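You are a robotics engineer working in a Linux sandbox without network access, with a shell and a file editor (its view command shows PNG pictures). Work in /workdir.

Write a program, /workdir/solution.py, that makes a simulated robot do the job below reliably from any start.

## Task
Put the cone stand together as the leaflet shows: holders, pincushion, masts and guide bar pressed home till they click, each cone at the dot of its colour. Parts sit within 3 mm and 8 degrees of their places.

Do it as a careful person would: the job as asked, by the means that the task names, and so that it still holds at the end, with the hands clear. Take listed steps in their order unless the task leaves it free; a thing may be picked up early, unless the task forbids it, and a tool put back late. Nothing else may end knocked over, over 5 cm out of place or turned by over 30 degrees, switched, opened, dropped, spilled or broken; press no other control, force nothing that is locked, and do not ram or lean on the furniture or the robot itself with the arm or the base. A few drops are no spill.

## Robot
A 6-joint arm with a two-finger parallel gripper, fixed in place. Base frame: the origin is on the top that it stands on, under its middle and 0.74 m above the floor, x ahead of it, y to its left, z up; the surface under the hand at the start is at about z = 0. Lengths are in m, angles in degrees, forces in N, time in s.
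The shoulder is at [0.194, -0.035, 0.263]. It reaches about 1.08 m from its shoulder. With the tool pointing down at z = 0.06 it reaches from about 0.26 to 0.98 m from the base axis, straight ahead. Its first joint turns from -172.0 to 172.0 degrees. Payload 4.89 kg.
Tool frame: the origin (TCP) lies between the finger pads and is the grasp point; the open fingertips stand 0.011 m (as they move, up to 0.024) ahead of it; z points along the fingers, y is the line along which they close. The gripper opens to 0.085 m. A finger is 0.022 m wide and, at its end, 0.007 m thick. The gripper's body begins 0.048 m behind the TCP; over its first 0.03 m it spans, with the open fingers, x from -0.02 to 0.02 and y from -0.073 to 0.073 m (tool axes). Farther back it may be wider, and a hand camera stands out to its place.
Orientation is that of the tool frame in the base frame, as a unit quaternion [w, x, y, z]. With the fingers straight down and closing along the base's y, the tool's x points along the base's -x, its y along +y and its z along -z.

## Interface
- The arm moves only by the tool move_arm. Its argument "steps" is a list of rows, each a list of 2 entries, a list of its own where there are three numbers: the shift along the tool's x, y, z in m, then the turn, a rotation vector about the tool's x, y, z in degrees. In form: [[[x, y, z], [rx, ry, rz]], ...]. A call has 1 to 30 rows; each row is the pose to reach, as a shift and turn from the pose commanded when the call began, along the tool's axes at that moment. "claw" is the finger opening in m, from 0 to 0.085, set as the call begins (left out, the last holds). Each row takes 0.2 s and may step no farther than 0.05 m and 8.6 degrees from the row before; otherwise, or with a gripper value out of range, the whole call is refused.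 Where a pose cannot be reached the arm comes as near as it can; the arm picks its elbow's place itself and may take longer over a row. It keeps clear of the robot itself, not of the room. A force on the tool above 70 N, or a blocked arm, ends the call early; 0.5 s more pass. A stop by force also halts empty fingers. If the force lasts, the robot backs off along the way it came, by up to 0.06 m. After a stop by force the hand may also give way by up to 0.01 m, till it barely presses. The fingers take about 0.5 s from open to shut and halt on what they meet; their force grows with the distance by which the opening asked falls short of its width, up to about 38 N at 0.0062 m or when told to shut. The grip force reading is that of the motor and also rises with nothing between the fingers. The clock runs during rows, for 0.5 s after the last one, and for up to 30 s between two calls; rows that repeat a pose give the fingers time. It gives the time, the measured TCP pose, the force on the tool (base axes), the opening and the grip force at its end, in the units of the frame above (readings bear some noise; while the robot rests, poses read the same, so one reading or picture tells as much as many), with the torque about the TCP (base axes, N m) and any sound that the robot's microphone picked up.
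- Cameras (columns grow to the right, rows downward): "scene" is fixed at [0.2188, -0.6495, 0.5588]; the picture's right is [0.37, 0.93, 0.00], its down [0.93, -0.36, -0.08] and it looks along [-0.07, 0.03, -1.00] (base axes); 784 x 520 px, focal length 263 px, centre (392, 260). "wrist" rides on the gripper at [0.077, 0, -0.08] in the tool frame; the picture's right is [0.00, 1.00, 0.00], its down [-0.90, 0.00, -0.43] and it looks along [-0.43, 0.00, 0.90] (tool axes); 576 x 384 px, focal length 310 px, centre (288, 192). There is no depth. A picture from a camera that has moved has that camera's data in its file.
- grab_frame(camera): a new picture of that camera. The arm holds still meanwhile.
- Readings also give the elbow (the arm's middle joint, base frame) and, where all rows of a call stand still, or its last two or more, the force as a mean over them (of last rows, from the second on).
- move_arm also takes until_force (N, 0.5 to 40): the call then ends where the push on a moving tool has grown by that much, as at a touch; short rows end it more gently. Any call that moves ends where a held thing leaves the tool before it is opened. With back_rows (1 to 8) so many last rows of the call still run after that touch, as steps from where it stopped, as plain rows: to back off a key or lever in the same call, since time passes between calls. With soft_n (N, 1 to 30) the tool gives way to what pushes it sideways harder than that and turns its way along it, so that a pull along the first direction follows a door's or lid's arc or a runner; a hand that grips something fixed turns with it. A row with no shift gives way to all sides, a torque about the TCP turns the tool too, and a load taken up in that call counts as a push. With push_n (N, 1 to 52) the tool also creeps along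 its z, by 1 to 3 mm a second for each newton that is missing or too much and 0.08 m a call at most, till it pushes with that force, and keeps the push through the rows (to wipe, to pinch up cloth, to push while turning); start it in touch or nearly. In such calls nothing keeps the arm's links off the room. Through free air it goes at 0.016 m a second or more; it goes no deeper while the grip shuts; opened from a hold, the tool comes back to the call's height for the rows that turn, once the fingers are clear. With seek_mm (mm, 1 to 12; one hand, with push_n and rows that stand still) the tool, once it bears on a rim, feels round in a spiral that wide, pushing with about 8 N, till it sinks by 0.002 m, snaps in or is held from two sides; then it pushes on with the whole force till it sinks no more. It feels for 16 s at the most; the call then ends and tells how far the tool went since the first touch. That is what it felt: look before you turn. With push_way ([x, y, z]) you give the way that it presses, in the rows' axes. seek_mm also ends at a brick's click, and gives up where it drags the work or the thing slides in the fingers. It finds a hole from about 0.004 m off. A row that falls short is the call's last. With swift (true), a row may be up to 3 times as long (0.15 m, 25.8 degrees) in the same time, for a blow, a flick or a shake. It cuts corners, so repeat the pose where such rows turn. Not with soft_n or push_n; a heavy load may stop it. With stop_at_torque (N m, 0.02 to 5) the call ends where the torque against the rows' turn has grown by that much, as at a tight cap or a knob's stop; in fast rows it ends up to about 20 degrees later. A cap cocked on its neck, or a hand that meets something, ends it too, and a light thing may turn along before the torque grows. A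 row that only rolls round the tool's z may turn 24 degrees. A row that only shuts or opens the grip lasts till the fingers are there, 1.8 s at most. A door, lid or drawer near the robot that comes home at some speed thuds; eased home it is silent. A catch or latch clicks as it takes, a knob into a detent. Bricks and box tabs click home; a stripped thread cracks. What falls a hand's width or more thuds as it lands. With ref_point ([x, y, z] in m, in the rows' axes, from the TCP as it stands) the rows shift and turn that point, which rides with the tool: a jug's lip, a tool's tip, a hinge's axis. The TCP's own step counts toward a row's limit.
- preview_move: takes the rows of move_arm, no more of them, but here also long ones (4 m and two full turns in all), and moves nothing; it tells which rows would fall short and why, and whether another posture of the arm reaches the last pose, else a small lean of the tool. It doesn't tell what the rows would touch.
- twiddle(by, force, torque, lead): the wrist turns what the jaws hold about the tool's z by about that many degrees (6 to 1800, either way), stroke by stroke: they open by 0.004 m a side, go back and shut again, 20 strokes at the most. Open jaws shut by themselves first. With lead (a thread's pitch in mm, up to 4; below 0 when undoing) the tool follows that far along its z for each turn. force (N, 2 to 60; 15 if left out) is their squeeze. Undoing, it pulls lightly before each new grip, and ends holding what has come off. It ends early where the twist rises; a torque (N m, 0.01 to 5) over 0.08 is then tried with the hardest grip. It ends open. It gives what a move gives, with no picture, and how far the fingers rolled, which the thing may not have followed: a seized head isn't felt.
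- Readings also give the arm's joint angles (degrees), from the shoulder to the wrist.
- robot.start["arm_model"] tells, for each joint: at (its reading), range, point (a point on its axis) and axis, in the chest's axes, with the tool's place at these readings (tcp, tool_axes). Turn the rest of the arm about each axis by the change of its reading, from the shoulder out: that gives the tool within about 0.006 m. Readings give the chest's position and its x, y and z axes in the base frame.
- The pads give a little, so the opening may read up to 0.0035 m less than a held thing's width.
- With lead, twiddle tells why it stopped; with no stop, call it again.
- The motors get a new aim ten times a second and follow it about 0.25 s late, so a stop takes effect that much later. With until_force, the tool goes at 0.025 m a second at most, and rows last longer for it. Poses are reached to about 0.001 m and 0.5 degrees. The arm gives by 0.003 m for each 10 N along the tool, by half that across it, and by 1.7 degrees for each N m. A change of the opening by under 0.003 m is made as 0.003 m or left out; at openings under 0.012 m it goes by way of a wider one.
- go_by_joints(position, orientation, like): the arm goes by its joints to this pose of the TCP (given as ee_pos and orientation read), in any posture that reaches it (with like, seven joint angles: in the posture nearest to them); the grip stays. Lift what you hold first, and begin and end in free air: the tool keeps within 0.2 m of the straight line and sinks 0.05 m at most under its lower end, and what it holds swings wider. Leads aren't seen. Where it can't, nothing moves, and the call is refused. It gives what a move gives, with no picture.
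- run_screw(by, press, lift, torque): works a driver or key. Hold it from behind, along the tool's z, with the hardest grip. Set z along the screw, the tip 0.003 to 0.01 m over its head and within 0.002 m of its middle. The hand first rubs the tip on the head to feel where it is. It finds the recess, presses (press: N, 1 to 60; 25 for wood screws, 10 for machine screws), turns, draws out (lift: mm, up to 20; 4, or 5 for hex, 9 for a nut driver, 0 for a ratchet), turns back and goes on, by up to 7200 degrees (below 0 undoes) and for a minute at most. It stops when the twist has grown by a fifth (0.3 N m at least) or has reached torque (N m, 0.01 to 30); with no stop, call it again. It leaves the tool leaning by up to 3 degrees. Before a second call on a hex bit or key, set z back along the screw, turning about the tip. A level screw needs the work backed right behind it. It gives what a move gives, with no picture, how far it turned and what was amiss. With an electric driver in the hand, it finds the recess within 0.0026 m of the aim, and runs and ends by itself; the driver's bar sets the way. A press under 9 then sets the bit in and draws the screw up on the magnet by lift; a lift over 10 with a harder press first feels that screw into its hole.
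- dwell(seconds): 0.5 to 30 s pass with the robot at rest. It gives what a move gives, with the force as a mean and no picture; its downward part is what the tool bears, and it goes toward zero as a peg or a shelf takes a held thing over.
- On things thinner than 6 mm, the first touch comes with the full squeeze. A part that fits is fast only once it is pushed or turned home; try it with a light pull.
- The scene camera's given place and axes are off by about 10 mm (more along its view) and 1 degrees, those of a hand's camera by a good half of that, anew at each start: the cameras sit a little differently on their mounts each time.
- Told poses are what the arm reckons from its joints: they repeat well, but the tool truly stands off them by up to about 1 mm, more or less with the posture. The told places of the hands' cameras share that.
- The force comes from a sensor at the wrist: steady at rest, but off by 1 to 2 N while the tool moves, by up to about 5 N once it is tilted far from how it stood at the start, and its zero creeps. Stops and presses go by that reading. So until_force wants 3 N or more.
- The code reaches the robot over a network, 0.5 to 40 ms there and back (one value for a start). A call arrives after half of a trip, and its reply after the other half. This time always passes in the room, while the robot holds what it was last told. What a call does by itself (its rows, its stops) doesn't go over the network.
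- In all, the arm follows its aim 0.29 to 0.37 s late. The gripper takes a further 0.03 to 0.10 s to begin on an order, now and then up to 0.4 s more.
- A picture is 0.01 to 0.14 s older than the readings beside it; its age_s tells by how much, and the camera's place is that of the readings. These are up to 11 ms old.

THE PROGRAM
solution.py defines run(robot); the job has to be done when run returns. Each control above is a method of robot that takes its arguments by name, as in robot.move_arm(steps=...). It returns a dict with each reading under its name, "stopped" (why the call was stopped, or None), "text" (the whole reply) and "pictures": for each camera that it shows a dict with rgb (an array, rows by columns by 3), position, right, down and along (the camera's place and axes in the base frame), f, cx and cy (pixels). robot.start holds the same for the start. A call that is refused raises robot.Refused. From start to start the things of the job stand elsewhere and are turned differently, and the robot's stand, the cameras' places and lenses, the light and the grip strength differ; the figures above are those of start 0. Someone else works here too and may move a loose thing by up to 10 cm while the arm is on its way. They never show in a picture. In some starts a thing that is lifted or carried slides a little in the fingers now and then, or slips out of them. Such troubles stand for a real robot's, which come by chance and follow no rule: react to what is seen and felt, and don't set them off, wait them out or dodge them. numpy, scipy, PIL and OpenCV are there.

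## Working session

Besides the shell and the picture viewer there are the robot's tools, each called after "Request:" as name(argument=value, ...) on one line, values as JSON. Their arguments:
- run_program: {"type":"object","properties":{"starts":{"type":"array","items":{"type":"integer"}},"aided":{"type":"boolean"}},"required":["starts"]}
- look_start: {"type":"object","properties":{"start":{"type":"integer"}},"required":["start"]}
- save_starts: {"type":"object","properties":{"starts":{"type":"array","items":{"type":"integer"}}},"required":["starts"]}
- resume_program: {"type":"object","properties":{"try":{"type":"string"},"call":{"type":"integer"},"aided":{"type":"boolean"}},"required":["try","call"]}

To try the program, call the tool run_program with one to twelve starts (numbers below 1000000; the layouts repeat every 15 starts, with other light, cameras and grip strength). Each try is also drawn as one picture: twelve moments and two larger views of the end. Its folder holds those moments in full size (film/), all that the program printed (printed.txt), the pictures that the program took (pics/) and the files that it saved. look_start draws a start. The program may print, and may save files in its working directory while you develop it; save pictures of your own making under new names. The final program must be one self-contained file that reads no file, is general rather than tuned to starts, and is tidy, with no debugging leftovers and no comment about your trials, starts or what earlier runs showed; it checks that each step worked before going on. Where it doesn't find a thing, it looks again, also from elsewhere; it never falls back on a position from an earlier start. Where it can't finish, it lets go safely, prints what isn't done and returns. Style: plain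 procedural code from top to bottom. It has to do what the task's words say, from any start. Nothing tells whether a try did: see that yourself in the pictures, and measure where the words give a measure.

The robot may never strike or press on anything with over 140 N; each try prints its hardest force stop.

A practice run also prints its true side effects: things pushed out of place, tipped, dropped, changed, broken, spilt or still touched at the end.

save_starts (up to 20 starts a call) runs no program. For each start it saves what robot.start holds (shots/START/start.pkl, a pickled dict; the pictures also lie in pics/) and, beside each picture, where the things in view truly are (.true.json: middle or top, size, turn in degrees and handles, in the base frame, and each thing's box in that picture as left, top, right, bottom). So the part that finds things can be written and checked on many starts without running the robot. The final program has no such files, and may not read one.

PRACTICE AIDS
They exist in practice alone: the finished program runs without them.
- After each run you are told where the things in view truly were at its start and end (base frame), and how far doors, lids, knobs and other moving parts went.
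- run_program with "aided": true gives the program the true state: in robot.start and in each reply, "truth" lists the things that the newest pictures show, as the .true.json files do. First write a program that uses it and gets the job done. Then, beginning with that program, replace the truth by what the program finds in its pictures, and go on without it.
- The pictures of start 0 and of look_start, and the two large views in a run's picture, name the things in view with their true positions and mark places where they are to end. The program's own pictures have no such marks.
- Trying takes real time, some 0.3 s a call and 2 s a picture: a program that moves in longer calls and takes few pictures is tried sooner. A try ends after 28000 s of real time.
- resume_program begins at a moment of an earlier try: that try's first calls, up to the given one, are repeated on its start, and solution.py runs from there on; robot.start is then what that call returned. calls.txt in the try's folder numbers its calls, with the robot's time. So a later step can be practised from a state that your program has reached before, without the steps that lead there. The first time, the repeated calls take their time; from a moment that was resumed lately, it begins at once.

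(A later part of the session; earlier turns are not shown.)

```bash
cd /workdir; python3 - <<'E'
import numpy as np, ast, re
D={321:[(.301,-.474,-149),(.378,-.401),(.319,-.437),(.259,-.474),(.201,-.51),(.326,-.515),(.238,-.564),(-149,-149,32)],
322:[(.337,-.508,29),(.258,-.577),(.318,-.544),(.379,-.51),(.439,-.477),(.314,-.466),(.404,-.421),(-151,-151,-151)],
323:[(.203,-.47,97),(.236,-.571),(.228,-.502),(.221,-.433),(.213,-.365),(.155,-.475),(.148,-.376),(97,-83,96)],
330:[(.221,-.48,-69),(.164,-.39),(.188,-.455),(.213,-.52),(.237,-.584),(.266,-.463),(.298,-.558),(-69,-69,110)],
331:[(.473,.223,-129),(.521,.318),(.478,.264),(.435,.21),(.391,.157),(.511,.193),(.445,.118),(51,51,52)],
336:[(.301,-.475,-148),(.378,-.402),(.319,-.438),(.26,-.475),(.202,-.511),(.327,-.516),(.24,-.565),(-148,-148,32)],
337:[(.338,-.508,29),(.258,-.577),(.318,-.544),(.379,-.51),(.439,-.477),(.315,-.466),(.404,-.421),(-151,-151,28)],
338:[(.203,-.469,96),(.236,-.569),(.229,-.501),(.22,-.432),(.214,-.364),(.155,-.474),(.148,-.375),(-84,-84,97)],
341:[(.427,.245,-77),(.381,.341),(.398,.274),(.413,.207),(.429,.139),(.473,.256),(.493,.158),(103,103,-77)]}
seat=np.array([(x,-.022) for x in (-.1035,-.0345,.0345,.1035)]+[(0,.048),(.1,.044)])
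for s,d in D.items():
    a=np.radians(d[0][2]); R=np.array([[np.cos(a),-np.sin(a)],[np.sin(a),np.cos(a)]])
    print(s,(np.linalg.norm((np.array(d[1:7])-d[0][:2])@R-seat,axis=1)*1000).round(1),[(y-d[0][2]+90)%180-90 for y in d[7]])
src=open('solution.py').read(); t=ast.parse(src)
names=[n.name for n in t.body if isinstance(n,ast.FunctionDef)]+[x.id for n in t.body if isinstance(n,ast.Assign) for x in ast.walk(n.targets[0]) if isinstance(x,ast.Name)]
print('unused:',[n for n in names if len(re.findall(r'\b'+n+r'\b',src))<2])
E
cmp solution.py runs/046_start309/solution.py && cmp solution.py runs/047_start341/solution.py && echo same; grep -nE "truth|pickle|open\(|imwrite|sleep|trial|layout|debug" solution.py; grep -n "print(" solution.py; head -24 solution.py; cat runs/04[67]_*/printed.txt | sed -E 's/the (holder|pincushion|guide bar|[a-z]+ cone)/the X/' | sort | uniq -c; grep -l "slipped out" runs/04[67]_*/printed.txt | wc -l
```

```text
321 [0.9 0.4 1.5 1.6 0.3 0.8] [0, 0, 1]
322 [1.  0.5 1.3 0.8 0.3 0.9] [0, 0, 0]
323 [1.7 1.1 0.4 0.9 0.9 0.9] [0, 0, -1]
330 [1.4 0.7 0.2 0.8 0.3 0.4] [0, 0, -1]
331 [0.7 0.5 0.8 0.6 0.7 0.8] [0, 0, 1]
336 [1.  0.4 0.4 0.5 0.6 0.6] [0, 0, 0]
337 [0.4 0.5 0.5 0.2 0.3 0.1] [0, 0, -1]
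338 [0.7 0.5 1.3 0.2 0.3 1.2] [0, 0, 1]
341 [1.3 0.4 0.7 0.3 0.8 0.8] [0, 0, 0]
unused: ['run']
same
1674:                print(f'Trying again: {trouble}.')
1713:            print(f'Trying again: {trouble}.')
1718:    print(f"Not done: {', '.join(left)}." if left else 'The cone stand is put together.')
"""Put the cone stand together: holders, pincushion, cones, masts and guide bar."""
import contextlib
import functools
import itertools
import re

import cv2
import numpy as np
from scipy.spatial import ConvexHull
from scipy.spatial.transform import Rotation

UP = np.array([0., 0., 1.])
DOWN = np.diag([-1., 1., -1.])      # tool axes with the fingers straight down
S = {}                              # what is known of the robot and of the table


class Trouble(Exception):
    """A step did not work out; the caller may look again and try anew."""


# ---------------------------------------------------------------- small geometry

def unit(v):
    v = np.asarray(v, float)
     21 The cone stand is put together.
      2 Trying again: the X cannot be left anywhere as it is held.
     17 Trying again: the X slipped out of the fingers.
      1 Trying again: the X slipped round in the fingers.
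      2 Trying again: the fingers missed the X.
11
```

View /workdir/runs/048_start354/film.png

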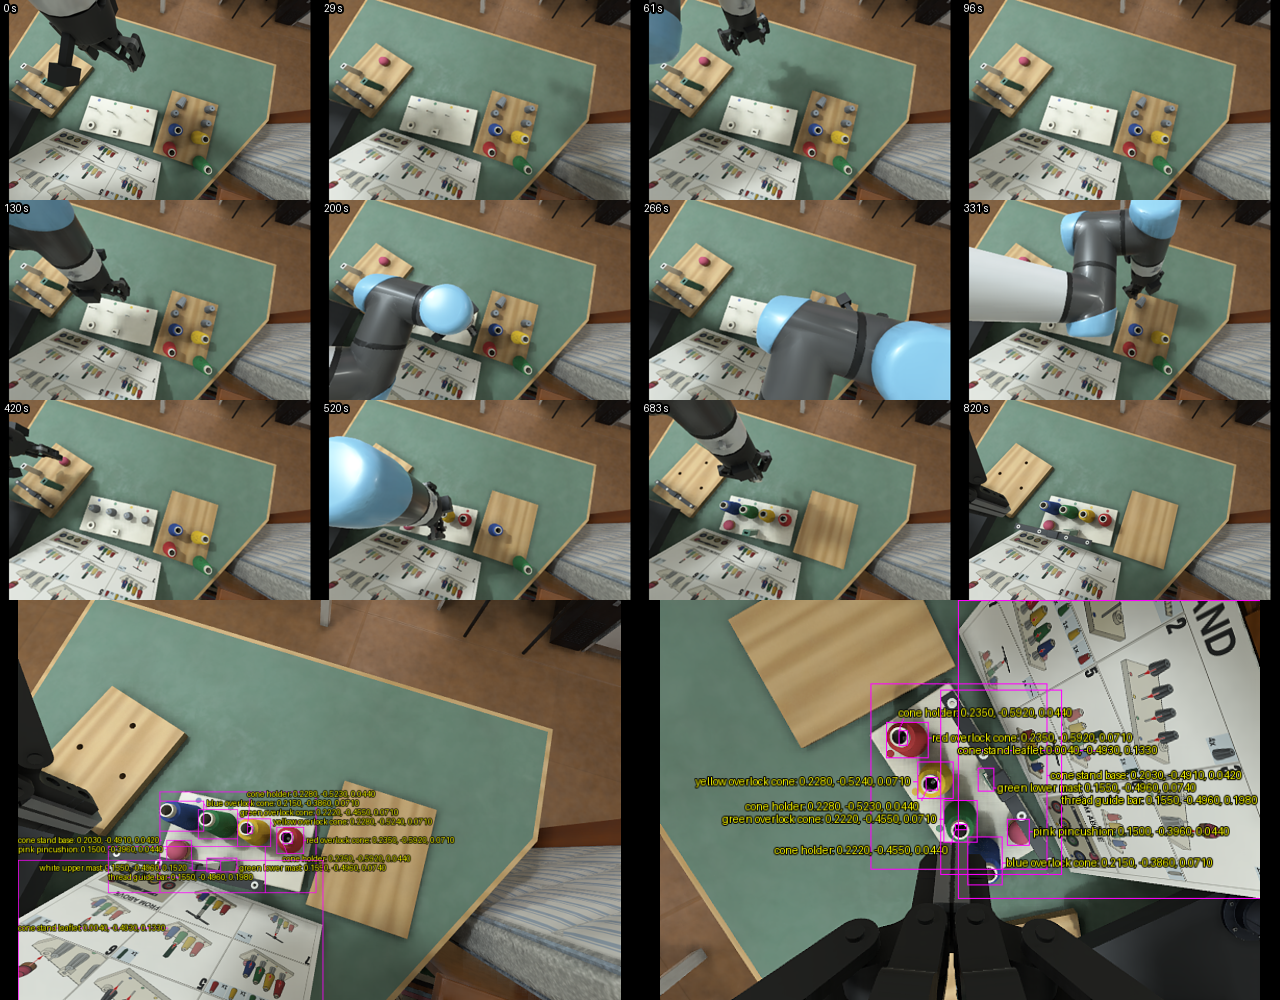

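```bash
cd /workdir && wc -l solution.py && python3 -c "import ast;ast.parse(open('solution.py').read());print('parses')" && grep -nE "truth|open\(|imwrite|pickle|\.save\(" solution.py; ls -l --time-style=full-iso solution.py; ls -d --time-style=full-iso -l runs/04[678]* | awk '{print $6,$7,$9}'
```

```text
1718 solution.py
parses
-rw-r--r-- 1 agent agent 85104 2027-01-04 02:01:36.207104180 +0000 solution.py
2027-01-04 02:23:05.531965741 runs/046_start309
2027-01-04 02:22:22.955963705 runs/046_start310
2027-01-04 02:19:42.935956055 runs/046_start311
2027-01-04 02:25:14.835971922 runs/046_start312
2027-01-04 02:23:14.751966181 runs/046_start313
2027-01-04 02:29:26.659983961 runs/046_start314
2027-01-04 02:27:20.663977938 runs/046_start315
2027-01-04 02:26:38.039975900 runs/046_start316
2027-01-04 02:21:55.203962378 runs/046_start317
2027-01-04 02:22:06.707962928 runs/046_start318
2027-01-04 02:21:09.171960178 runs/046_start319
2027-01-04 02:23:16.459966263 runs/046_start320
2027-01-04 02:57:36.360064739 runs/047_start321
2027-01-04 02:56:32.748061698 runs/047_start322
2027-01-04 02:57:07.924063380 runs/047_start323
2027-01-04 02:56:21.048061139 runs/047_start330
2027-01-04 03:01:34.556076126 runs/047_start331
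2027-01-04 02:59:01.488068809 runs/047_start336
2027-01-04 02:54:47.548056669 runs/047_start337
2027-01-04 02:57:49.220065354 runs/047_start338
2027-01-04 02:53:39.392053411 runs/047_start341
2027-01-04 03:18:46.592125464 runs/048_start354
```

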